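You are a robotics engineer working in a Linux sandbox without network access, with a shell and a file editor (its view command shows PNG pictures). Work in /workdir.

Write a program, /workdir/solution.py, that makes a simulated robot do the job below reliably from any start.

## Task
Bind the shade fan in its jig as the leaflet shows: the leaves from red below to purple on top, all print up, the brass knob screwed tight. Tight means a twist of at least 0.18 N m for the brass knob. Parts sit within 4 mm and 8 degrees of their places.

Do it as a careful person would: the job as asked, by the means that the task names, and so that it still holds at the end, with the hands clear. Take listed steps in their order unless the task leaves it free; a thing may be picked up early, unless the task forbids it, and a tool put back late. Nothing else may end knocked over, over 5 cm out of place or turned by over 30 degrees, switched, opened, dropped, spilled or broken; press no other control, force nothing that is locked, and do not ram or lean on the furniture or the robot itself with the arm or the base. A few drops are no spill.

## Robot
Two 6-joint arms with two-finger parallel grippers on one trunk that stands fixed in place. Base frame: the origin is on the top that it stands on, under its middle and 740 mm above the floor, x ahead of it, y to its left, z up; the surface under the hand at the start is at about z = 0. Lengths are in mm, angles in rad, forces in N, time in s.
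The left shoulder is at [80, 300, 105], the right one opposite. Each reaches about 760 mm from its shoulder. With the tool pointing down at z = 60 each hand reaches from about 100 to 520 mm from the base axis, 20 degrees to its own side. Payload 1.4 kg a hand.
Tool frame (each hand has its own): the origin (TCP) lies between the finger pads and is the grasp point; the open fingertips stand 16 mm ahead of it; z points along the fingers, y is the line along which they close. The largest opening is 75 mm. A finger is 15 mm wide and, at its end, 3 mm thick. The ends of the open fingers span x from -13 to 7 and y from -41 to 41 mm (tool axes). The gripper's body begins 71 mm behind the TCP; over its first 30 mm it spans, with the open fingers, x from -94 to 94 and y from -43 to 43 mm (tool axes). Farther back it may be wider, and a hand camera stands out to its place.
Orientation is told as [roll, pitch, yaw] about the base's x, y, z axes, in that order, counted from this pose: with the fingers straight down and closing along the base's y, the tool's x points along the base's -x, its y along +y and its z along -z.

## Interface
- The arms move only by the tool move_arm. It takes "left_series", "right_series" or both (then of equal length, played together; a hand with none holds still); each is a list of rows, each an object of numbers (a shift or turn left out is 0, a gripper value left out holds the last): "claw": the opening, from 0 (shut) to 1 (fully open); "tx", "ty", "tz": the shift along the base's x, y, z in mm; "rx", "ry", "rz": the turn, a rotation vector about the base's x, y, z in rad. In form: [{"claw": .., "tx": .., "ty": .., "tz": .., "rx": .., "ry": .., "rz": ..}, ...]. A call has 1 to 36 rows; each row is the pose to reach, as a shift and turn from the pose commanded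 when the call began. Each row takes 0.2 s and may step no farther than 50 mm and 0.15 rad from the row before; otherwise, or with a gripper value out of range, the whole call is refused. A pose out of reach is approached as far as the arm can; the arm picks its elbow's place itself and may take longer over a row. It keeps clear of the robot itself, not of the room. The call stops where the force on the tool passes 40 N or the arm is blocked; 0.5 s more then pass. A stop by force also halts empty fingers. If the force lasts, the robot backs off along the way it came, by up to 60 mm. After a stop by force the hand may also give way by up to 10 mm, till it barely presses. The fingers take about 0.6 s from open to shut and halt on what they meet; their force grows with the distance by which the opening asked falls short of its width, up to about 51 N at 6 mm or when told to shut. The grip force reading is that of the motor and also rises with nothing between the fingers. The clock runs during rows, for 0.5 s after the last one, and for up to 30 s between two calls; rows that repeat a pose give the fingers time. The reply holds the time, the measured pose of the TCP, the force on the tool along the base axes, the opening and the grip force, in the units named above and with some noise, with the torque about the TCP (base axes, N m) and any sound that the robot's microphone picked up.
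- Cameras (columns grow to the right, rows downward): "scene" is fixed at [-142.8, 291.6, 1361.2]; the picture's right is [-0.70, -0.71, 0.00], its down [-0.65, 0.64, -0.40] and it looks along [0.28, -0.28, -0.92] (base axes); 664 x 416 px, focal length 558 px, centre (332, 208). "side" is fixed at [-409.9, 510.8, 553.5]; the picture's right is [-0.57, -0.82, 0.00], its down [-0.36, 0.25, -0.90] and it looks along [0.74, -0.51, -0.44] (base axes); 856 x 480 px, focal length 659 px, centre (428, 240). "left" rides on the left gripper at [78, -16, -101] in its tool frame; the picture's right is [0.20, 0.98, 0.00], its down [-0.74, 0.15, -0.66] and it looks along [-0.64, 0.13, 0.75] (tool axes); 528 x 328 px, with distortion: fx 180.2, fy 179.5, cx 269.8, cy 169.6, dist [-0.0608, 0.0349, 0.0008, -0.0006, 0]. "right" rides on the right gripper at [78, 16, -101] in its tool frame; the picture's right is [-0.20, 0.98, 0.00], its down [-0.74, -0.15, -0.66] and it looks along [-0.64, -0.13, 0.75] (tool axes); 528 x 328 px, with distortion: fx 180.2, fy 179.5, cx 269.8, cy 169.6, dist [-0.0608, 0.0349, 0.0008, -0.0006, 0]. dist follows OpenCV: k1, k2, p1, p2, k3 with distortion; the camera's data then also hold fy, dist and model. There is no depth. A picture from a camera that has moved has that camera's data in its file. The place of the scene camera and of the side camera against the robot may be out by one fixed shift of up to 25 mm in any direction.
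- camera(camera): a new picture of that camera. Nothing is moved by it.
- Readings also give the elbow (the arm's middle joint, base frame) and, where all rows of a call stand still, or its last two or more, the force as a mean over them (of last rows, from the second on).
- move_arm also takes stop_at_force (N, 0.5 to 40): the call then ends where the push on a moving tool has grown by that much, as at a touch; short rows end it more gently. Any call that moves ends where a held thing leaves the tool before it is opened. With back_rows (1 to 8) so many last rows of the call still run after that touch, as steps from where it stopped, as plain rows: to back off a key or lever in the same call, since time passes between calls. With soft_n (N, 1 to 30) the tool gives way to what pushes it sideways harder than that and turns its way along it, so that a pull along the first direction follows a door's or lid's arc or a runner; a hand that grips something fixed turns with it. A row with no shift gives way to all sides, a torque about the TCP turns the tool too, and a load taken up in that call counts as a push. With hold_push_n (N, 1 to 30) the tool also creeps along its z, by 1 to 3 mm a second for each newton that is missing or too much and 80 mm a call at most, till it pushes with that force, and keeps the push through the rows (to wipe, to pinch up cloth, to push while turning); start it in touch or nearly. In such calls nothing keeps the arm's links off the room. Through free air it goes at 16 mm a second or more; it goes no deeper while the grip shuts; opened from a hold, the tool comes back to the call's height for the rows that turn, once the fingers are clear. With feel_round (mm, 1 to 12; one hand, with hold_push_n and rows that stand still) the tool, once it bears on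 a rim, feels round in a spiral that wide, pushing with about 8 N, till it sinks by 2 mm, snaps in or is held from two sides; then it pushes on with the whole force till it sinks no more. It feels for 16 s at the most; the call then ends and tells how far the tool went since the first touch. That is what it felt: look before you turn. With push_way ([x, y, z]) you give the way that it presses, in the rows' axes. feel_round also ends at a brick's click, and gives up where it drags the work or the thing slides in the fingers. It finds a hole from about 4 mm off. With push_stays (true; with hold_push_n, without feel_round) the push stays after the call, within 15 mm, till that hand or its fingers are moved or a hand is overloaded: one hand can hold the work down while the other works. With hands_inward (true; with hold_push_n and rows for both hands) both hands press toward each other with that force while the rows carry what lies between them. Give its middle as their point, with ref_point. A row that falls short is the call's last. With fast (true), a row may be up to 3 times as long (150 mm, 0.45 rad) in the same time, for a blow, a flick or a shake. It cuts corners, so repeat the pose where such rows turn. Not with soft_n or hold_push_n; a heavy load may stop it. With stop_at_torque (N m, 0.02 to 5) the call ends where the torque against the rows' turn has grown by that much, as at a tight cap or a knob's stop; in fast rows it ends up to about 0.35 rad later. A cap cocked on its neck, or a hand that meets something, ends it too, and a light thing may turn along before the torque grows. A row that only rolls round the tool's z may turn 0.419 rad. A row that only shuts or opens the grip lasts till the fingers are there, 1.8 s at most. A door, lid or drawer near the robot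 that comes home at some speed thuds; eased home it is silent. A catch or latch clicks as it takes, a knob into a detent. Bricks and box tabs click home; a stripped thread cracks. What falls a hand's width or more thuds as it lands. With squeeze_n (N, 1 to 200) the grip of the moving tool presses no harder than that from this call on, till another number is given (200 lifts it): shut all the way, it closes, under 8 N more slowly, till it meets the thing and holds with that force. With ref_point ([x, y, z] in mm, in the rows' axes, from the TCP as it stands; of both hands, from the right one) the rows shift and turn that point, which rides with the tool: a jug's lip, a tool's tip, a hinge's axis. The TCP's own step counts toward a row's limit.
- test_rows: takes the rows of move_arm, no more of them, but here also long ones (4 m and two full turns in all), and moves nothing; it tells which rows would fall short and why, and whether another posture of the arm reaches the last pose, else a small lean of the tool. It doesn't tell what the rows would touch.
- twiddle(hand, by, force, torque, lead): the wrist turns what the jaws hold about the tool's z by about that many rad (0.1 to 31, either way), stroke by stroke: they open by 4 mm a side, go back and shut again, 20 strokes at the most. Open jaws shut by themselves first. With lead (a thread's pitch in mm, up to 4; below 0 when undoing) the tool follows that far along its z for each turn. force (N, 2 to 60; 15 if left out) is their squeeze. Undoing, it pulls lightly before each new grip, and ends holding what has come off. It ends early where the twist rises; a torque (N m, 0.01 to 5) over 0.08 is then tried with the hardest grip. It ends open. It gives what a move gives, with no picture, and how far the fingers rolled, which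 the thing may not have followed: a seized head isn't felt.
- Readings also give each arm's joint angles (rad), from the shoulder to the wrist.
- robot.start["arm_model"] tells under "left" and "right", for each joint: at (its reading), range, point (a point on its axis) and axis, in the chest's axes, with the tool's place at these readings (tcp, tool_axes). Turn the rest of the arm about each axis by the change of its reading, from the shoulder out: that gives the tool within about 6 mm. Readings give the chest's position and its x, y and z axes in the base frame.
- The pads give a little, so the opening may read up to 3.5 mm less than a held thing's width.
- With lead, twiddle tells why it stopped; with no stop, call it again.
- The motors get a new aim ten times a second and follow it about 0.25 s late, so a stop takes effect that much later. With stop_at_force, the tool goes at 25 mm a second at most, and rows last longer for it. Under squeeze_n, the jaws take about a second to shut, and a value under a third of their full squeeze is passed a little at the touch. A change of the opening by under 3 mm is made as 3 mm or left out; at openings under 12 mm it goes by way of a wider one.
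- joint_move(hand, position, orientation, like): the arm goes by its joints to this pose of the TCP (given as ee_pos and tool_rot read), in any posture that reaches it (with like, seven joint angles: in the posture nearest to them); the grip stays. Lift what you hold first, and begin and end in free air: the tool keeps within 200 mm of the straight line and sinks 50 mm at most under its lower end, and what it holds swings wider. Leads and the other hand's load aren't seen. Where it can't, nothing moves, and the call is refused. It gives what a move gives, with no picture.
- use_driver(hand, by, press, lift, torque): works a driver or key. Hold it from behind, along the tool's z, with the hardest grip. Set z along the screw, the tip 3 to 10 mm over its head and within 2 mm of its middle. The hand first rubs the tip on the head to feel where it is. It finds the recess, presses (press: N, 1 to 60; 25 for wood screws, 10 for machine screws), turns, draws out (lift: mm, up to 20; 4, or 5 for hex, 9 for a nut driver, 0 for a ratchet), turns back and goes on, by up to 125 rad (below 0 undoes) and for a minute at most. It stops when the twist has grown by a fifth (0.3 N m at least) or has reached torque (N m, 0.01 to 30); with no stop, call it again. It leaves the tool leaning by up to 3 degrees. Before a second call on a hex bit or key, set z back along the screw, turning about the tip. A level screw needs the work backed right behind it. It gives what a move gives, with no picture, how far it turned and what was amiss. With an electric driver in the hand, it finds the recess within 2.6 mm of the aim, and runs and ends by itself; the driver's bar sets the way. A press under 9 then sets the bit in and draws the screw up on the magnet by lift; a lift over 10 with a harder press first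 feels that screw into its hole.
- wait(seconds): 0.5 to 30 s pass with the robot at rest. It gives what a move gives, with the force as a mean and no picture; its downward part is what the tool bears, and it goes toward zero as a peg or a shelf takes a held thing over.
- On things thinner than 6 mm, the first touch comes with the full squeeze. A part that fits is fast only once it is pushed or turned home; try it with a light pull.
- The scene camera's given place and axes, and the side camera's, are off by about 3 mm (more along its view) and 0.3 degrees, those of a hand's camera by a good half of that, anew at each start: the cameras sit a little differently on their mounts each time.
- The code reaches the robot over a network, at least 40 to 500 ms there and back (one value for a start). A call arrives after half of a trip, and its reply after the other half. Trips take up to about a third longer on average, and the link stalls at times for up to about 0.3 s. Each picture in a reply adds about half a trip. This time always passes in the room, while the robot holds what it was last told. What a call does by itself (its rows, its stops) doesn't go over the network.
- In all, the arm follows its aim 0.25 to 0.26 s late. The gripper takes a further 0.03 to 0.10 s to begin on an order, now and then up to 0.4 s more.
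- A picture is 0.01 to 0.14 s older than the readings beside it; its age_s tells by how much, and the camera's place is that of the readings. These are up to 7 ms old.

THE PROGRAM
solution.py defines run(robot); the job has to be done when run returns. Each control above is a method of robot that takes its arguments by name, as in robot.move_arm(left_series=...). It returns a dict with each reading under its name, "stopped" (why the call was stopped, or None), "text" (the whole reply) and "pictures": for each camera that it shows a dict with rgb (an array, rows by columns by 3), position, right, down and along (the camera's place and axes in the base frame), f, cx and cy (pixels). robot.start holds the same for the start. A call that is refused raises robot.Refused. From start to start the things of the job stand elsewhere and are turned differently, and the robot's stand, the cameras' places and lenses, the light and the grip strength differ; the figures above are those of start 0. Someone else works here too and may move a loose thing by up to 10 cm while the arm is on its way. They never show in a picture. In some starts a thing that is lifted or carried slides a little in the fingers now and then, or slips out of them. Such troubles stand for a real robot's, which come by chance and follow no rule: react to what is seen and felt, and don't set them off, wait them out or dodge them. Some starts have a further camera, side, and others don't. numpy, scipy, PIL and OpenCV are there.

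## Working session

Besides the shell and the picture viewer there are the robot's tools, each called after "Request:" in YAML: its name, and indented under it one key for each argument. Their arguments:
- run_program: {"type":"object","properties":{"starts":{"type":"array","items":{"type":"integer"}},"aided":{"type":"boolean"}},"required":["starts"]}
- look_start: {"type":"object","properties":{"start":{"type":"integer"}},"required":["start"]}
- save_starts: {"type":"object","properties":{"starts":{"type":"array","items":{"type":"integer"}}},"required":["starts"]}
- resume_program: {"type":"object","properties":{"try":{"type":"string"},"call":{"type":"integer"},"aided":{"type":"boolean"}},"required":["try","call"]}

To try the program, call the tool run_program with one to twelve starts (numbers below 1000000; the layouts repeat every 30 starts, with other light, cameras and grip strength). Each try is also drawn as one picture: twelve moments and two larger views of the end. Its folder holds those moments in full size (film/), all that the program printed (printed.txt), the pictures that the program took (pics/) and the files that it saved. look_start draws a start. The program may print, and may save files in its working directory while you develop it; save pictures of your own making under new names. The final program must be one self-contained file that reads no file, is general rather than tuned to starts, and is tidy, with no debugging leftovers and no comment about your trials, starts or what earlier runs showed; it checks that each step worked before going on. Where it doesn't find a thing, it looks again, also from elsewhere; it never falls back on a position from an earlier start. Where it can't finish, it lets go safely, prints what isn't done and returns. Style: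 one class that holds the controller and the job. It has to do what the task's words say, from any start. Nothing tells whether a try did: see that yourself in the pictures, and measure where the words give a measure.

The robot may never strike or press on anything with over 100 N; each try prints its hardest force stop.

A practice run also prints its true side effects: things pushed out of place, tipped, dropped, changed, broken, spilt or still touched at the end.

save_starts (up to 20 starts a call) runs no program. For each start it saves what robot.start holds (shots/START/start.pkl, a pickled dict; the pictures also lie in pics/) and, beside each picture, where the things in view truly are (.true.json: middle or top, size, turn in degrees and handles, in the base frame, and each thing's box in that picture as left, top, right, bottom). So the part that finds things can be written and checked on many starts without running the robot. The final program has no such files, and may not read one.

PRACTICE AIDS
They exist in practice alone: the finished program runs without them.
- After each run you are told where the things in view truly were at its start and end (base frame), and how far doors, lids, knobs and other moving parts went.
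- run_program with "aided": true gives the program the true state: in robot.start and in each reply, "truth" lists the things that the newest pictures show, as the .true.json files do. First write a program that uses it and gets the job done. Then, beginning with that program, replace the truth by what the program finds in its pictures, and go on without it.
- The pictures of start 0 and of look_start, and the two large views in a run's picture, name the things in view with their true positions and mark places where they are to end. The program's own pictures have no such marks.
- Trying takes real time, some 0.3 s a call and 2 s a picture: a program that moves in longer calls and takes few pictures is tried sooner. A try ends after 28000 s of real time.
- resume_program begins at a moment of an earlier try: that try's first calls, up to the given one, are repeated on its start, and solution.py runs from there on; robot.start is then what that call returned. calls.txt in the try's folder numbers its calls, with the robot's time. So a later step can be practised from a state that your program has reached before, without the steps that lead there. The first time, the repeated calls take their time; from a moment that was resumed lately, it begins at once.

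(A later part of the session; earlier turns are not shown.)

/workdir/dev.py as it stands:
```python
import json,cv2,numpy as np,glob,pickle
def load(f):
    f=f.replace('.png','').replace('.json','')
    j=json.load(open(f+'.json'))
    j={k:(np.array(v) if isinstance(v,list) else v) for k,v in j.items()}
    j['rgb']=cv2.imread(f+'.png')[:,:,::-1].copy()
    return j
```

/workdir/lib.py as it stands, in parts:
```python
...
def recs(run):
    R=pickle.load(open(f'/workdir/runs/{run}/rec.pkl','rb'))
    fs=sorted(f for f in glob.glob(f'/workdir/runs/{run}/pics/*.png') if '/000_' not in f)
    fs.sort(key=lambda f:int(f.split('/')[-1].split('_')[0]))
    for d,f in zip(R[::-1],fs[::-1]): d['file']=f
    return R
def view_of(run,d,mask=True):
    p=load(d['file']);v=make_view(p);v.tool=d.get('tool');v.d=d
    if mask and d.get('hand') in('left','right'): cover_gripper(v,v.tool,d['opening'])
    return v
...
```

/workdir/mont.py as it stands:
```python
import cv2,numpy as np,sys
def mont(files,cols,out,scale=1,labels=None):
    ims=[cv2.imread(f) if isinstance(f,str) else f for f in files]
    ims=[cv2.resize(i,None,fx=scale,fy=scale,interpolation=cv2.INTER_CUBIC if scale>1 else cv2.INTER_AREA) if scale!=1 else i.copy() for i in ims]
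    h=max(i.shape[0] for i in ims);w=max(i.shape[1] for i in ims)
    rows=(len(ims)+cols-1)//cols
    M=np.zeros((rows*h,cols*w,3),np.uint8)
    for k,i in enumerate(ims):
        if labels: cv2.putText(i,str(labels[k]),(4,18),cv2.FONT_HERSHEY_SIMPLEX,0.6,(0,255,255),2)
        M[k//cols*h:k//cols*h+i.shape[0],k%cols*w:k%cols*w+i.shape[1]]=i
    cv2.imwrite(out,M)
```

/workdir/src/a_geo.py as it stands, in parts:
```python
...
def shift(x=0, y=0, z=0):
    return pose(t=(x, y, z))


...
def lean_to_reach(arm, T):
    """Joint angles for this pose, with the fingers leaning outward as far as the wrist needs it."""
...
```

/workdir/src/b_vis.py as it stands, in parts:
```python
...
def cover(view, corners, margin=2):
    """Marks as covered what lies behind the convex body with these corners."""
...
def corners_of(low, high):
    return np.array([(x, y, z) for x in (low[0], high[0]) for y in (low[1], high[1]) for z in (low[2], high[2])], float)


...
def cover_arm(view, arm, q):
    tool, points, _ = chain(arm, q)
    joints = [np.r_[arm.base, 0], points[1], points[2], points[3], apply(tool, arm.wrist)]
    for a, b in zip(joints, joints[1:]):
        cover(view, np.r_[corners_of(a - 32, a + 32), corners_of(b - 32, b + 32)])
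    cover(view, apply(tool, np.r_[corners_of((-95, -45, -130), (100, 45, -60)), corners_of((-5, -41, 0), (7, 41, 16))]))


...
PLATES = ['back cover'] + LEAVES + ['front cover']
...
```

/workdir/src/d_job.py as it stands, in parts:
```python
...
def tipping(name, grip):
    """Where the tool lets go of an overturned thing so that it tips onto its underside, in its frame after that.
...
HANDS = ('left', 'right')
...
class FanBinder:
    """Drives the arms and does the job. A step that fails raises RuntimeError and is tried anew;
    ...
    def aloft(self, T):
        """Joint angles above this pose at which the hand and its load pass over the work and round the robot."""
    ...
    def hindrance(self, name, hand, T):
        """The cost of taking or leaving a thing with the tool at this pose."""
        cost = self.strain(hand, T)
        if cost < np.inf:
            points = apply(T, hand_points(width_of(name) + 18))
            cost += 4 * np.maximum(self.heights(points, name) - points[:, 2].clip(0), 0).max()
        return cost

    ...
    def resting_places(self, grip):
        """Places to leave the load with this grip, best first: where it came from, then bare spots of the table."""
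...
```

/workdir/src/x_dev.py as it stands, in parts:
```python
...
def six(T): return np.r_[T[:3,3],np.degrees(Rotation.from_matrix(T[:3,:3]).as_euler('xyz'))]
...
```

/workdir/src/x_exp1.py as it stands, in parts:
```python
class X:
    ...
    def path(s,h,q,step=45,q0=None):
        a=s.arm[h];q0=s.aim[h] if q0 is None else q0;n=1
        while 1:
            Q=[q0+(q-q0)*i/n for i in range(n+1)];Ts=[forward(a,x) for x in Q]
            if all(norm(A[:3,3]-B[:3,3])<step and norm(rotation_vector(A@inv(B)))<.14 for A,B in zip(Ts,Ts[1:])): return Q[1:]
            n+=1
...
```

```bash
cd /workdir; cp -r src old/src034; grep -h "CHECK" runs/034_*/log.txt | grep -vc "tilt [0-3] "; grep -h "CHECK" runs/034_*/log.txt | grep -v "tilt [0-3] " | cut -c1-150; L=runs/034_start2136/log.txt; n=$(grep -n "blue" $L | grep BEGIN | head -1 | cut -d: -f1); tail -n +$n $L | grep -v "  fit\|  watch\|twist\|END\|  post\|TOUCH" | cut -c1-210 | head -64
```

```text
0
527 907 BEGIN blue
531 915 LOCATED blue right [ 266.  -413.1   12.5   -1.5    1.7  -68.1] TRUE [271.0, -416.0, 16.0] -75.0 tilt 0 z [14.0, 18.0]
533 915 PLAN blue right [-18.4   0.   10.9 180.  -10.  180. ] True
547 938   DIP 7 [0.4, -0.3, -0.1]
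548 940 TOOK blue 41.20 [ 0.8  0.  -0.5  0.3  0.1  0.3]
549 940 STOPPED move_arm stopped in row 6 (right hand): the held thing left the tool; the commanded pose is now the measured one
549 943 TROUBLE blue RuntimeError('the arm stopped: stopped in row 6 (right hand): the held thing left the tool; the commanded pose is now the measured one') @ ['rise', 'move', 'move', 'play', 'play']
556 953 LOCATED jig right [ 307.5 -118.9   -2.5    0.3    0.7  -82.7] TRUE [305.0, -120.0, 32.0] -90.0 tilt 0 z [0.0, 64.0]
556 953 BEGIN blue
559 957 LOCATED blue right [ 272.2 -408.2   12.4   -1.7    1.7  -68.7] TRUE [273.0, -415.0, 16.0] -76.0 tilt 0 z [14.0, 18.0]
561 957 PLAN blue right [-18.4   0.   10.9 180.  -10.  180. ] True
575 981   DIP 7 [-1.1, 0.5, -0.4]
576 983 TOOK blue 41.20 [ 0.8 -0.   1.1 -0.   0.1 -0.1]
589 1004   DIP 11.21 [-0.9, -1.3, 0.7]
590 1004 THREADED blue 12
595 1011 CHECK blue [ 0.3 -0.2 45.1  0.3  0.8 -0.7] TRUE [305.0, -120.0, 48.0] -90.0 tilt 0 z [46.0, 50.0]
599 1018 LOCATED purple right [ 408.2 -368.6   13.6   -1.4    2.   -65.8] TRUE [412.0, -370.0, 16.0] -73.0 tilt 0 z [14.0, 18.0]
610 1035   DIP 7 [0.8, -0.3, -0.1]
611 1037 TOOK purple 40.90 [-0.7 -0.  -2.5 -0.4 -0.   0.1]
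612 1039    OFF [ -0.   1.  26. -13.  -2.  -5.]  ['add', 'spoil', 'rise']
615 1039    short right row 22, 23 (row 22: joint 6 at its end (1 is at the shoulder); short by 15.0 mm and 0.908 rad; another posture of the arm reaches the last pose)
616 1039    short right row 23, 24, 25, 26, 27, 28 (row 23: the arm would meet the robot's body; short by 10.0 mm and 0.14 rad; another posture of the arm reaches the last pose)
617 1039    short right row 26, 27, 28, 29, 30 (row 26: the arm would meet the robot's body; short by 63.0 mm and 2.339 rad; another posture of the arm reaches the last pose)
620 1051 TEXT move_arm ["right hand out of reach, approached as far as the arm can: row 9 (row 9: the arm would meet the robot's body; short by 3.0 mm and 0.07 rad)"]
620 1054 SPOIL FAILED purple RuntimeError('the arm stopped: out of reach')
622 1055    short right row 1, 2, 3 (row 1: the arm would meet the robot's body; short by 100.0 mm and 2.147 rad; another posture of the arm reaches the last pose)
623 1055    short right row 1, 2, 3 (row 1: the arm would meet the robot's body; short by 98.0 mm and 2.129 rad; another posture of the arm reaches the last pose)
624 1055    short right row 2, 3 (row 2: joint 4 at its end (1 is at the shoulder); short by 77.0 mm and 1.588 rad; another posture of the arm reaches the last pose)
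625 1055    short right row 3 (row 3: joint 4 at its end (1 is at the shoulder); short by 85.0 mm and 1.71 rad; no clear posture reaches the last pose from here)
626 1055    short right row 2, 3 (row 2: the arm would meet the robot's body; short by 102.0 mm and 2.059 rad; no clear posture reaches the last pose from here)
627 1055    short right row 1, 2, 3 (row 1: the arm would meet the robot's body; short by 102.0 mm and 2.112 rad; no clear posture reaches the last pose from here)
628 1055    short right row 1, 2, 3 (row 1: the arm would meet the robot's body; short by 98.0 mm and 2.147 rad; another posture of the arm reaches the last pose)
629 1055    short right row 1, 2, 3 (row 1: the arm would meet the robot's body; short by 97.0 mm and 2.147 rad; another posture of the arm reaches the last pose)
630 1055    short right row 1, 2, 3 (row 1: the arm would meet the robot's body; short by 97.0 mm and 2.147 rad; another posture of the arm reaches the last pose)
631 1055    short right row 2, 3 (row 2: joint 4 at its end (1 is at the shoulder); short by 71.0 mm and 1.553 rad; another posture of the arm reaches the last pose)
634 1061    OFF [-8.  2. 19. 27. 22. -5.]  ['recover', 'recover', 'rise']
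637 1069    OFF [ 10. -34.  42. -21. -20.  44.]  ['put_down', 'put_down', 'travel']
643 1077    OFF [ -1.  25.  -7. -15.   4.  -6.]  ['put_down', 'let_go', 'rise']
643 1077 PUT purple [180. -60.   0.   0.   0. 135.]
643 1077 BEGIN purple
646 1084 LOCATED purple right [199.8 -78.   10.2 174.3   3.4 142.5] TRUE [194.0, -80.0, 9.0] 135.0 tilt 174 z [0.0, 18.0]
647 1084 PLAN purple right [-14.2   0.   -7.1  -0.  -25.  180. ] False
652 1093    OFF [-23.  13.  -8.  -6. -23. -38.]  ['take', 'take', 'go']
654 1097    OFF [-17.  22.  -5.  -7. -11. -31.] settle ['take', 'take', 'poise']
655 1099   DIP 10 [-1.6, -0.8, 3.5]
656 1100 TOOK purple 41.20 [ 0.5 -0.  -3.7 -0.5 -0.6 -0.7]
660 1103    short right row 12 (row 12: joint 4 at its end (1 is at the shoulder); short by 79.0 mm and 2.74 rad; another posture of the arm reaches the last pose)
661 1103    short right row 13 (row 13: joint 4 at its end (1 is at the shoulder); short by 62.0 mm and 2.915 rad; another posture of the arm reaches the last pose)
662 1103    short right row 13 (row 13: joint 4 at its end (1 is at the shoulder); short by 82.0 mm and 2.391 rad; another posture of the arm reaches the last pose)
663 1103    short right row 12 (row 12: joint 4 at its end (1 is at the shoulder); short by 81.0 mm and 2.74 rad; another posture of the arm reaches the last pose)
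664 1103    short right row 10, 11, 12 (row 10: joint 6 at its end (1 is at the shoulder); short by 38.0 mm and 1.414 rad; another posture of the arm reaches the last pose)
665 1103    short right row 13, 14, 15, 16, 17 (row 13: joint 6 at its end (1 is at the shoulder); short by 57.0 mm and 2.932 rad; another posture of the arm reaches the last pose)
666 1103    short right row 15, 16, 17, 18, 19, 20, 21 (row 15: joint 4 at its end (1 is at the shoulder); short by 45.0 mm and 3.7 rad; another posture of the arm reaches the last pos
667 1103    short right row 13 (row 13: joint 4 at its end (1 is at the shoulder); short by 86.0 mm and 2.548 rad; another posture of the arm reaches the last pose)
672 1118 TEXT move_arm ["right hand out of reach, approached as far as the arm can: row 6 (row 6: the arm would meet the robot's body; short by 19.0 mm and 0.122 rad)"]
672 1121 TROUBLE purple RuntimeError('the arm stopped: out of reach') @ ['put_down', 'put_down', 'go', 'move', 'move', 'play', 'play']
675 1122 STOPPED move_arm stopped in row 4 (right hand): the force on the tool passed its limit at 52 N (the readings are from after the stop); the commanded pose is now the measured one
675 1122 TEXT move_arm ['the right forearm leant on something, up to 13 N']
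675 1124 TROUBLE recover RuntimeError('the arm stopped: stopped in row 4 (right hand): the force on the tool passed its limit at 52 N (the readings are from after the stop); the commanded pose is now the measur
677 1125    short right row 1, 2, 3 (row 1: joint 4 at its end (1 is at the shoulder); short by 60.0 mm and 0.419 rad; no clear posture reaches the last pose from here; it does with th
678 1125    short right row 1, 2, 3 (row 1: joint 4 at its end (1 is at the shoulder); short by 62.0 mm and 0.419 rad; no clear posture reaches the last pose from here; it does with th
679 1125    short right row 1, 2, 3 (row 1: joint 4 at its end (1 is at the shoulder); short by 60.0 mm and 0.436 rad; no clear posture reaches the last pose from here; it does with th
680 1125    short right row 1, 2, 3 (row 1: joint 4 at its end (1 is at the shoulder); short by 59.0 mm and 0.471 rad; no clear posture reaches the last pose from here; it does with th
681 1125    short right row 1, 2, 3 (row 1: joint 4 at its end (1 is at the shoulder); short by 59.0 mm and 0.471 rad; no clear posture reaches the last pose from here; it does with th
```

```bash
cd /workdir && python3 - <<'E'
exec(open('/workdir/lib.py').read())
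np.set_printoptions(precision=2)
for d in recs('034_start2136'):
    if 610<d['n']<700: print(d['n'],d['hand'],d['load'],d['q']['right'],six(d['tool']).round() if d['tool'] is not None else '')
st=pickle.load(open('runs/034_start2136/states.pkl','rb'))
a=st[643]['arms']['right'];print(a.range.T,a.sign)
for n in sorted(st):
    if n>600: print(n,st[n]['aims']['right'])
for run in sorted(os.path.basename(p) for p in glob.glob('runs/034_*')+glob.glob('runs/031_*')):
    for d in recs(run):
        if d['hand']!='scene' and d['load'] in PLATES and d['tool'][2,2]>-.6: print(run,d['n'],d['hand'],d['q'][d['hand']],d['tool'][:3,3].round())
E
grep -E "^(67[2-9]|6[89][0-9]|7[0-9][0-9]) " runs/034_start2136/log.txt | grep -v "   short" | cut -c1-330 | head -8
```

```text
613 right purple [0.06 0.16 1.69 1.13 2.24 1.14] [ 397. -352.  127. -172.   39.  117.]
614 scene purple [0.06 0.16 1.69 1.13 2.24 1.14] 
635 scene purple [-0.13 -0.26  2.24  1.31  0.27 -0.8 ] 
639 right purple [0.52 0.18 2.04 1.46 0.46 0.93] [168. -51. 179. 173. -68. 142.]
646 right None [ 1.1   0.13  1.67  1.35  1.57 -0.01] [ 180.  -67.  131.  180.    0. -117.]
649 right None [ 0.73 -0.11  1.88  1.34  1.19 -1.78] [ 239. -111.  133. -173.   21.  -34.]
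653 right None [ 0.87 -0.1   2.2   0.93  1.18 -1.62] [ 212.  -84.   50. -173.   22.  -35.]
658 right purple [ 0.89 -0.1   1.89  1.29  1.19 -1.61] [ 212.  -83.  130. -175.   22.  -35.]
659 scene purple [ 0.89 -0.1   1.89  1.29  1.19 -1.61] 
671 right purple [1.12 0.03 1.99 1.5  2.68 1.36] [ 262. -179.  146. -129.   48. -157.]
[[-2.58 -1.54  0.03 -1.54  0.03 -2.06]
 [ 3.02  2.06  3.05  1.54  3.11  2.06]] [ 1. -1. -1.]
643 [0.51 0.22 2.07 1.41 0.49 0.96]
031_start2100 31 right [-1.22  0.41  1.71  1.41  0.46  1.16] [ 323. -530.  176.]
031_start2100 78 right [-1.55  0.21  1.99  1.45  0.49  1.02] [ 228. -526.  174.]
031_start2100 110 right [ 1.49  0.04  2.12  0.79  2.7  -1.76] [253. -19. 180.]
031_start2109 30 left [ 0.98  0.74  0.96  1.52  0.18 -2.03] [ 187. -168.  182.]
031_start2109 150 left [-0.89  0.    2.19  1.28  2.69 -1.21] [ 61. 565. 176.]
031_start2109 182 left [ 1.16  0.46  1.59  0.76  2.69 -1.91] [385. -32. 181.]
031_start2113 107 right [1.4  0.27 2.13 1.51 2.94 0.98] [ 244. -145.  133.]
034_start2133 222 right [-2.01 -0.08  2.28  1.34  0.47  1.12] [ 136. -525.  174.]
034_start2133 247 right [ 1.62  0.82  1.01  1.43  2.71 -1.44] [207. 155. 177.]
034_start2133 446 right [-2.03 -0.08  2.27  1.38  0.47  1.1 ] [ 134. -523.  179.]
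034_start2133 471 right [ 1.61  0.79  1.03  1.38  2.69 -1.49] [208. 158. 179.]
034_start2136 639 right [0.52 0.18 2.04 1.46 0.46 0.93] [168. -51. 179.]
034_start2136 671 right [1.12 0.03 1.99 1.5  2.68 1.36] [ 262. -179.  146.]
034_start2139 230 right [ 1.89 -0.41  2.49  1.19  2.7  -1.41] [ 177. -119.  176.]
034_start2139 254 right [ 1.56  0.37  1.77  1.48  2.67 -0.98] [227. -24. 175.]
034_start2139 563 left [ 0.7   0.8   0.87  1.51  0.17 -1.97] [ 318. -123.  182.]
034_start2139 591 right [ 1.79 -0.41  2.52  0.96  2.73 -1.66] [ 190. -101.  173.]
034_start2140 65 right [-0.92  0.35  1.75  0.79  0.45  1.85] [ 431. -510.  178.]
034_start2140 89 right [0.96 0.37 1.74 1.23 0.45 1.35] [111.  63. 173.]
034_start2143 195 right [ 1.46  0.81  1.01  1.09  2.7  -1.81] [281. 179. 184.]
034_start2143 222 left [-1.1   0.81  1.15  1.39  0.26  1.34] [411. 610. 179.]
034_start2146 425 right [-2.13 -0.32  2.44  1.12  0.42  1.47] [ 117. -529.  180.]
034_start2146 449 right [-0.9   0.59  1.39  1.42  0.45  1.29] [ 426. -492.  181.]
034_start2149 282 right [-1.24  0.39  1.73  1.44  0.47  1.11] [ 314. -528.  176.]
034_start2149 307 right [-2.06 -0.04  2.27  1.4   0.48  1.04] [ 126. -524.  172.]
034_start2152 425 right [-1.33  0.5   1.53  1.14  0.43  1.52] [ 317. -634.  180.]
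034_start2152 450 right [-1.45  0.57  1.47  1.42  0.46  1.23] [ 268. -637.  168.]
034_start2156 240 right [ 1.28  0.55  1.52  1.48  2.71 -0.97] [313. -28. 172.]
034_start2156 265 right [ 1.27  0.33  1.89  0.86  2.81 -1.64] [324. -21. 166.]
034_start2159 96 left [-0.53  0.02  2.29  1.43  2.72 -0.93] [118. 525. 172.]
034_start2159 375 right [0.47 0.01 2.19 1.09 0.44 1.41] [192. -43. 171.]
034_start2159 401 left [-0.6   0.33  2.08  1.49  2.89  0.71] [131. 533. 132.]
034_start2159 520 left [0.87 0.49 1.54 1.47 0.47 1.17] [147. -64. 184.]
034_start2159 549 left [-0.4  -0.33  2.44  1.28  2.68 -1.27] [121. 506. 177.]
672 1118 TEXT move_arm ["right hand out of reach, approached as far as the arm can: row 6 (row 6: the arm would meet the robot's body; short by 19.0 mm and 0.122 rad)"]
672 1121 TROUBLE purple RuntimeError('the arm stopped: out of reach') @ ['put_down', 'put_down', 'go', 'move', 'move', 'play', 'play']
675 1122 STOPPED move_arm stopped in row 4 (right hand): the force on the tool passed its limit at 52 N (the readings are from after the stop); the commanded pose is now the measured one
675 1122 TEXT move_arm ['the right forearm leant on something, up to 13 N']
675 1124 TROUBLE recover RuntimeError('the arm stopped: stopped in row 4 (right hand): the force on the tool passed its limit at 52 N (the readings are from after the stop); the commanded pose is now the measured one')
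702 1125 TEXT move_arm ['right hand out of reach, approached as far as the arm can: row 1 (row 1: joint 4 at its end (1 is at the shoulder); short by 16.0 mm and 0.105 rad)']
702 1135 TROUBLE recover RuntimeError('the arm stopped: out of reach')
729 1137 TEXT move_arm ['right hand out of reach, approached as far as the arm can: row 1 (row 1: joint 4 at its end (1 is at the shoulder); short by 23.0 mm and 0.122 rad)']
```

View /workdir/runs/034_start2136/film.png

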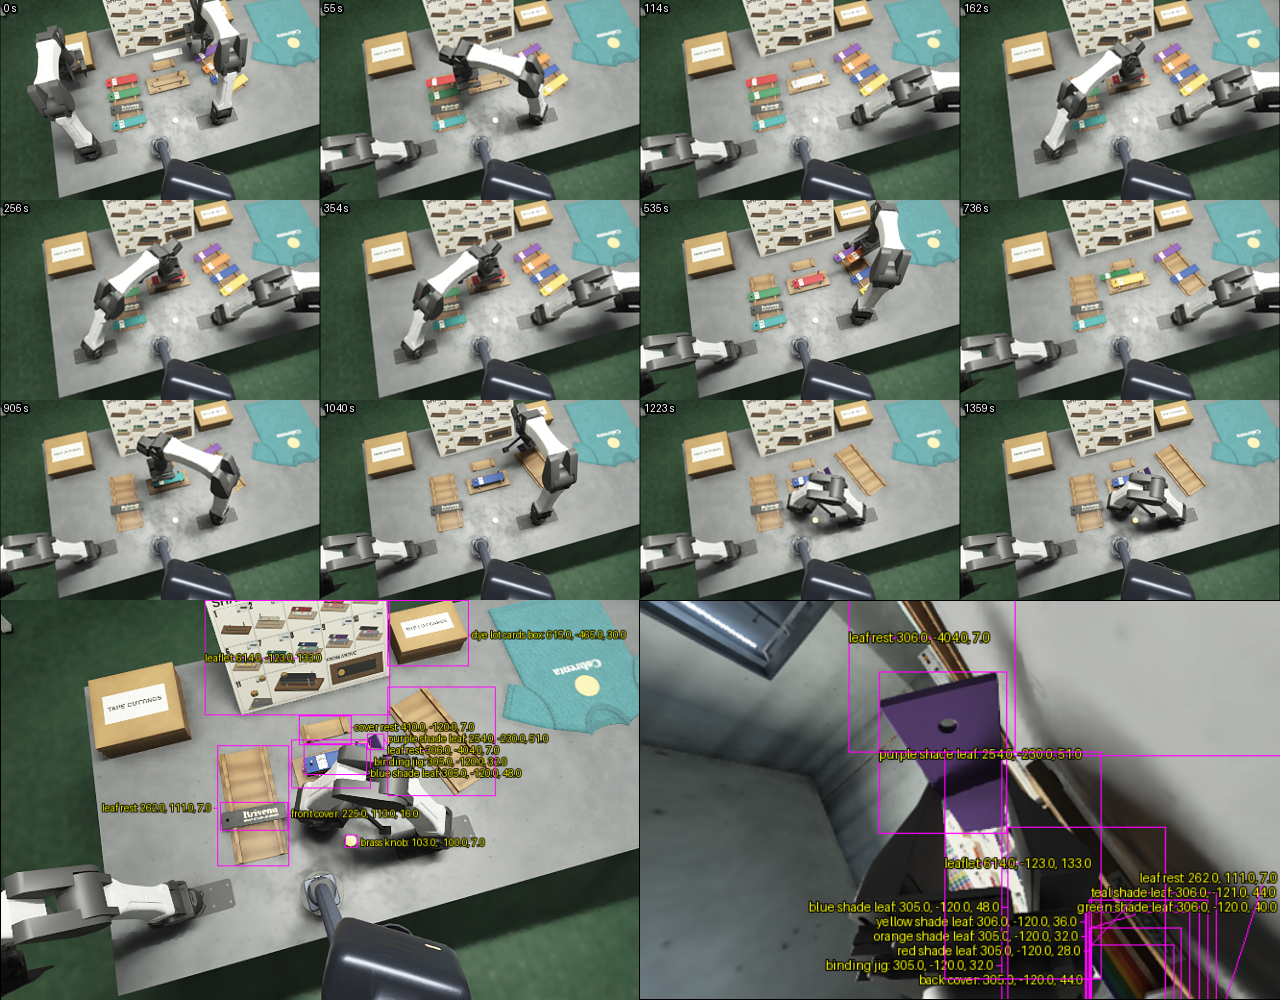

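```bash
cd /workdir && grep -c "out of reach" runs/0{28,30,34}_*/log.txt | grep -v ":0"; for r in 2140:red 2143:yellow; do L=runs/034_start${r%:*}/log.txt; n=$(grep -n "SPOILT" $L | head -1 | cut -d: -f1); tail -n +$n $L | grep -E "LOCATED ${r#*:}|PLAN|PUT|TOOK|DIP|TROUBLE|OFF.*take" | cut -c1-140 | head -$([ ${r%:*} = 2140 ] && echo 19 || echo 30); echo; done
```

```text
runs/030_start2012/log.txt:4
runs/030_start2020/log.txt:46
runs/034_start2136/log.txt:46
73 167 LOCATED red right [ 409.9 -534.     3.  -179.8   -0.2   26.6] TRUE [405.0, -529.0, 2.0] -150.0 tilt 180 z [0.0, 4.0]
74 167 PLAN red right [-16.4  -0.   -5.7   0.  -40.  180. ] False
79 175    OFF [ -2. -30.  13.  -5.  -9.   4.]  ['take', 'take', 'go']
82 180   DIP 10 [-1.8, 1.2, 2.9]
83 181 TOOK red 41.00 [-5.2 -0.  -4.8 -0.1 -0.1  0.2]
93 199 PUT red [120.  60.   0.   0.   0. 150.]
100 214 LOCATED red left [154.4  42.5   2.1   1.2  -0.8 -28.4] TRUE [150.0, 55.0, 2.0] -27.0 tilt 0 z [0.0, 4.0]
104 222 PLAN red right [  6.5  -0.    9.8 180.   30.   -0. ] True
120 248    OFF [ -3. -36.  -1.   4.   0.  -0.]  ['take', 'dip', 'dip']
120 248   DIP 10 [-0.5, -1.5, 3.9]
121 251 TROUBLE red RuntimeError('the fingers missed the red') @ ['take', 'take']
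132 275 LOCATED red left [153.3  44.6   3.   -0.7  -0.9 -28. ] TRUE [150.0, 56.0, 2.0] -27.0 tilt 0 z [0.0, 4.0]
134 275 PLAN red left [-22.3   0.   10.7 180.   15.  180. ] True
149 295    OFF [ -2. -30. -18.  18.   2.  -2.]  ['take', 'dip', 'dip']
149 295   DIP 10 [-2.1, 1.8, 13.8]
150 298 TROUBLE red RuntimeError('the fingers missed the red') @ ['take', 'take']
162 323 LOCATED red left [146.7  35.    2.6   0.2  -0.7 -27.8] TRUE [145.0, 48.0, 2.0] -26.0 tilt 0 z [0.0, 4.0]
165 330 PLAN red right [  4.3  -0.   10.7 180.   15.   -0. ] True
180 355   DIP 10 [-1.2, -1.7, 2.5]

205 358 LOCATED yellow left [253.1 167.5   1.9 180.   -1.5   0.7] TRUE [254.0, 176.0, 2.0] 176.0 tilt 180 z [0.0, 4.0]
206 358 PLAN yellow left [-15.    0.   -6.7  -0.  -30.  180. ] False
214 371   DIP 10 [-2.4, 1.2, 4.0]
215 373 TOOK yellow 40.90 [-3.7 -0.  -5.7 -0.   0.3  0.2]
226 391 PUT yellow [400. 620.   0.   0.   0. -30.]
229 398 LOCATED yellow left [408.1 626.5   5.1   2.6   1.3 151.6] TRUE [403.0, 617.0, 2.0] 147.0 tilt 0 z [0.0, 4.0]
231 398 PLAN yellow left [  2.   0.  11. 180.   0.  -0.] True
239 412    OFF [  4. -23.  26.  -8.   6.  13.]  ['take', 'take', 'travel']
246 421    OFF [ -3. -38.   8.  -9.   3.   1.]  ['take', 'dip', 'dip']
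246 421   DIP 10 [-0.6, 1.2, 7.5]
247 424 TROUBLE yellow RuntimeError('the fingers missed the yellow') @ ['take', 'take']
258 438 LOCATED yellow left [405.  627.    3.9  -0.9   2.1 150.7] TRUE [403.0, 618.0, 2.0] 147.0 tilt 0 z [0.0, 4.0]
260 438 PLAN yellow left [  2.   0.  11. 180.   0.  -0.] True
275 460    OFF [ -3. -30.   2.   2.   8.   4.]  ['take', 'dip', 'dip']
275 460   DIP 10 [-1.4, -1.4, 5.4]
276 463 TROUBLE yellow RuntimeError('the fingers missed the yellow') @ ['take', 'take']
287 477 LOCATED yellow left [404.5 626.1   6.4  -1.1   2.4 150.2] TRUE [401.0, 615.0, 2.0] 147.0 tilt 0 z [0.0, 4.0]
289 477 PLAN yellow left [  2.   0.  11. 180.   0.  -0.] True
304 500   DIP 10 [-4.6, -2.9, 5.3]
305 503 TROUBLE yellow RuntimeError('the fingers missed the yellow') @ ['take', 'take']
317 520 LOCATED yellow left [402.1 621.8   4.7  -1.8   2.8 150. ] TRUE [399.0, 613.0, 2.0] 147.0 tilt 0 z [0.0, 4.0]
320 522 PLAN yellow left [-11.6   0.   10.9 180.  -10.   -0. ] True
334 541    OFF [ -0.  20. -28.  16.   8.  -6.] settle ['take', 'take', 'poise']
335 543   DIP 10 [2.3, 1.2, 7.0]
336 545 TROUBLE yellow RuntimeError('the fingers missed the yellow') @ ['take', 'take']
346 560 LOCATED yellow left [396.9 616.9   1.2  -0.3   2.5 149. ] TRUE [394.0, 608.0, 2.0] 145.0 tilt 0 z [0.0, 4.0]
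349 563 PLAN yellow left [ -8.4  -0.   10.9 180.   10.   -0. ] True
364 585   DIP 10 [-1.6, -1.8, 3.1]
365 587 TOOK yellow 40.90 [-1.7 -0.  -5.7 -0.   0.1  0. ]
376 603   DIP 11.35 [-0.6, 0.2, -0.9]
```

```bash
cd /workdir && cat > f14.py <<'E'
exec(open('lib.py').read());exec(open('src/d_job.py').read())
run='034_start2136'
st=pickle.load(open(f'runs/{run}/states.pkl','rb'))[643]
s=FanBinder.__new__(FanBinder);s.__dict__.update(st)
D={d['n']:d for d in recs(run)};d=D[659]
s.hand='right';s.load='purple';s.held=d['held'];s.places=d['places'];s.rests=[d['places']['purple']]*3
def ov():
    v=view_of(run,d);v.pose=s.scene_shift@v.pose
    cover(v, corners_of((-42, -42, 0), (42, 42, 95)))
    for h in HANDS: cover_arm(v,s.arms[h],d['q'][h])
    return v
s.overview=ov
np.set_printoptions(precision=2)
g=tipping('purple',s.held);out=[]
for T in s.resting_places(g):
    R=T@g;out.append(R)
    print(six(T)[[0,1,5]],R[:3,3].round(),'%.0f'%s.hindrance('purple','right',R),lean_to_reach(s.arm,R),lean_to_reach(s.arm,shift(z=25)@R),s.aloft(R))
pickle.dump(out,open('rel.pkl','wb'))
E
python3 f14.py
```

```text
[ 200. -220.   90.] [ 198. -207.   94.] 16 [-0.52  0.47  2.56  1.35  0.54  0.29] [-0.52  0.36  2.55  1.47  0.54  0.29] [-0.27 -0.12  2.09  1.5   0.47 -1.53]
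[ 200. -200.   90.] [ 198. -187.   94.] 11 [-0.4   0.43  2.6   1.27  0.43  0.38] [-0.4   0.3   2.59  1.4   0.43  0.38] [-0.14 -0.21  2.17  1.5   0.45 -1.77]
[ 200. -200.  105.] [ 195. -188.   94.] 29 [-0.29  0.53  2.43  1.43  0.57  0.27] [-0.14  0.92  2.28  1.5   0.47 -1.29] [-0.14  0.03  2.    1.5   0.47 -1.29]
[ 220. -220.   90.] [ 218. -207.   94.] 18 [-0.46  0.49  2.48  1.37  0.48  0.33] [-0.46  0.39  2.48  1.48  0.48  0.33] [-0.28 -0.05  2.03  1.5   0.43 -1.5 ]
[ 220. -200.   90.] [ 218. -187.   94.] 12 [-0.36  0.44  2.53  1.28  0.38  0.43] [-0.36  0.33  2.52  1.4   0.38  0.43] [-0.15 -0.12  2.09  1.5   0.41 -1.76]
[ 220. -180.   90.] [ 218. -167.   94.] 12 [-0.24  0.37  2.58  1.13  0.28  0.62] [-0.24  0.25  2.56  1.26  0.28  0.62] [-0.02 -0.21  2.17  1.5   0.42 -2.02]
[ 100. -640.  -15.] [ 113. -642.   94.] 19 [-1.93  0.61  1.98  1.05  0.19  1.07] [-1.93  0.55  1.96  1.13  0.19  1.07] [-1.93  0.43  1.87  1.34  0.19  1.07]
[ 200. -240.   90.] [ 198. -227.   94.] 24 [-0.62  0.51  2.5   1.41  0.63  0.23] [-0.42  0.95  2.35  1.5   0.52 -1.29] [-0.39 -0.03  2.05  1.5   0.49 -1.33]
[ 220. -240.  -45.] [ 230. -248.   94.] 24 [ 1.29  0.52  2.45  1.41  2.6  -0.29] [1.12 0.96 2.29 1.5  2.69 1.36] [1.12 0.   2.   1.5  2.69 1.36]
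[ 100. -560. -150.] [  90. -568.   94.] 19 [-0.8   0.6   2.15  1.38  2.83 -0.56] [-0.8   0.52  2.14  1.47  2.83 -0.56] [-0.88  0.26  1.7   1.5   2.86  1.62]
[ 100. -560. -135.] [  92. -570.   94.] 22 [-0.77  0.25  2.54  0.49  2.97 -1.43] [-0.77  0.15  2.51  0.62  2.97 -1.43] [-0.77 -0.03  2.4   0.91  2.97 -1.43]
[ 200. -180.  105.] [ 195. -168.   94.] 18 [-0.19  0.5   2.46  1.37  0.47  0.34] [-0.19  0.4   2.45  1.48  0.47  0.34] [-0.01 -0.02  2.    1.5   0.42 -1.5 ]
```

```bash
cd /workdir && cat > f15.py <<'E'
import glob,re,numpy as np
rows=[]
for f in sorted(glob.glob('runs/0[23][0-9]_*/log.txt')):
    r=f.split('/')[1]
    if r[:3] not in('025','028','030','033','034'): continue
    L=open(f).read().split('\n');loc=None
    for i,l in enumerate(L):
        if ' LOCATED ' in l and 'jig' not in l: loc=l
        if ' PLAN ' in l: plan=l
        if '  DIP 10 ' in l:
            nx=next((x for x in L[i+1:i+5] if 'TOOK' in x or 'TROUBLE' in x),'')
            if 'knob' in nx or not nx: continue
            fits=[x for x in L[max(0,i-8):i] if '  fit' in x]
            p=[float(x) for x in re.search(r'\[(.*?)\]',fits[-1]).group(1).split()]
            hand='left' if ' left ' in loc else 'right'
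            hand='left' if ' left ' in plan else 'right'
            rad=np.hypot(p[0]-60,p[1]-(300 if hand=='left' else -300))
            F=eval(l[l.index('['):])
            rows.append((r,l.split()[0],'missed' in nx,rad,F[2],p[2],p[3],p[4]))
ok=[x for x in rows if not x[2]];bad=[x for x in rows if x[2]]
print(len(ok),len(bad))
for lo,hi in((0,200),(200,300),(300,400),(400,600)): print(lo,hi,sum(lo<=x[3]<hi for x in ok),sum(lo<=x[3]<hi for x in bad))
for x in bad:
    if x[0][:3]!='033': print(x[0],x[1],'r %.0f Fz %.1f z %.1f roll %.1f pitch %.1f'%x[3:])
print(np.percentile([x[4] for x in ok],[5,50,95]))
E
python3 f15.py; grep -E "^2(3[6-9]|4[0-7]) " runs/034_start2143/log.txt | cut -c1-150; grep "out of reach" runs/030_start2012/log.txt | cut -c1-220
```

```text
99 15
0 200 18 8
200 300 28 2
300 400 23 1
400 600 30 4
030_start2020 211 r 267 Fz 7.6 z 1.0 roll 0.9 pitch 0.3
034_start2140 120 r 363 Fz 3.9 z 1.2 roll -1.0 pitch 0.5
034_start2140 149 r 272 Fz 13.8 z 2.8 roll -0.2 pitch -2.0
034_start2143 246 r 471 Fz 7.5 z 3.1 roll -0.1 pitch 1.2
034_start2143 275 r 472 Fz 5.4 z 2.9 roll -0.6 pitch 1.3
034_start2143 304 r 469 Fz 5.3 z 3.0 roll -0.0 pitch 1.2
034_start2143 335 r 464 Fz 7.0 z 1.2 roll -0.7 pitch 1.5
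[0.29 3.3  6.7 ]
237 406       fit jig [256.8 291.2   1.1   1.3   0.7 176.7] d [ 1.  -7.2  1.4  0.   0.4  0.3] 513 0.78 0.76
237 406   post [-63.9   0.7  67. ]
239 412    OFF [  4. -23.  26.  -8.   6.  13.]  ['take', 'take', 'travel']
240 412       fit yellow [408.2 620.6   2.7   0.1   2.4 151.3] d [-2.8  5.  -2.7 -2.5  1.1 -0.4] 199 0.91 1.00
240 412       fit yellow [408.2 620.6   2.7  -0.1   2.4 151.3] d [ 0.  -0.  -0.  -0.3  0.1 -0. ] 198 0.90 1.00
244 416       fit yellow [404.8 620.9   3.1  -0.1   1.2 151.6] d [ 3.1  1.4  0.5  0.  -1.2  0.2] 232 0.93 1.00
246 421    OFF [ -3. -38.   8.  -9.   3.   1.]  ['take', 'dip', 'dip']
246 421   DIP 10 [-0.6, 1.2, 7.5]
247 424 TROUBLE yellow RuntimeError('the fingers missed the yellow') @ ['take', 'take']
718 793 TROUBLE knob RuntimeError('the knob is out of reach') @ ['plan', 'plan']
794 865 TEXT move_arm ["left hand out of reach, approached as far as the arm can: row 4 (row 4: the arm would meet the robot's body; short by 5.0 mm and 0.017 rad)"]
794 867 TROUBLE knob RuntimeError('the arm stopped: out of reach') @ ['take', 'take', 'poise', 'move', 'move', 'play', 'play']
952 965 TROUBLE knob RuntimeError('the knob is out of reach') @ ['plan', 'plan']
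```

```bash
cd /workdir && ls && wc -l src/*.py && cat final.sh build.sh
```

```text
D.npy
an1.py
an2.py
arm0.py
ba.py
build.sh
cal.py
cal2.py
cal_jig.py
chk.py
crop.py
ctl0.py
dev.py
e1.py
e10.py
e11.py
e12.py
e2.py
e3.py
e4.py
e5.py
e6.py
e7.py
e8.py
e9.py
ed.py
f1.py
f10.py
f11.py
f12.py
f13.py
f14.py
f15.py
f2.py
f3.py
f4.py
f5.py
f6.py
f7.py
f8.py
f9.py
faces.pkl
feas.py
final.sh
fing.py
flips.pkl
kin.py
knobfits.pkl
knobfits0.pkl
knobfits1.pkl
lib.py
mont.py
o1.txt
o2.txt
off.pkl
old
pics
plot.py
rel.pkl
resume.pkl
runs
selff.pkl
selfs.pkl
shots
solution.py
src
start0
t1.py
t10.py
t11.py
t12.py
t13.py
t14.py
t15.py
t16.py
t17.py
t18.py
t19.py
t2.py
t20.py
t21.py
t22.py
t23.py
t24.py
t25.py
t26.py
t27.py
t28.py
t29.py
t3.py
t30.py
t31.py
t32.py
t33.py
t33_0.txt
t33_1.txt
t34.py
t34_0.txt
t34_1.txt
t35.py
t36.py
t37.py
t38.py
t39.py
t4.py
t40.py
t41.py
t42.py
t43.py
t44.py
t5.py
t6.py
t7.py
t8.py
t9.py
tab.py
tr.py
track0.pkl
track1.pkl
v
vis0.py
xbase.py
zoom.py
   124 src/a_geo.py
   319 src/b_vis.py
   218 src/c_find.py
  1034 src/d_job.py
    12 src/x_dev.py
   105 src/x_exp1.py
    15 src/x_exp2.py
    17 src/x_flip.py
    24 src/x_knob.py
   130 src/x_run.py
    16 src/x_self.py
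     4 src/z_end.py
  2018 total
cd /workdir; cat src/a_geo.py src/b_vis.py src/c_find.py src/d_job.py src/z_end.py > solution.py; python3 -c "import solution"; python3 chk.py solution.py; wc solution.py
cd /workdir; cat src/a_geo.py src/b_vis.py $(ls src/c_find.py 2>/dev/null) src/d_job.py src/x_dev.py src/x_flip.py src/x_run.py > solution.py; python3 -c "import solution"
```

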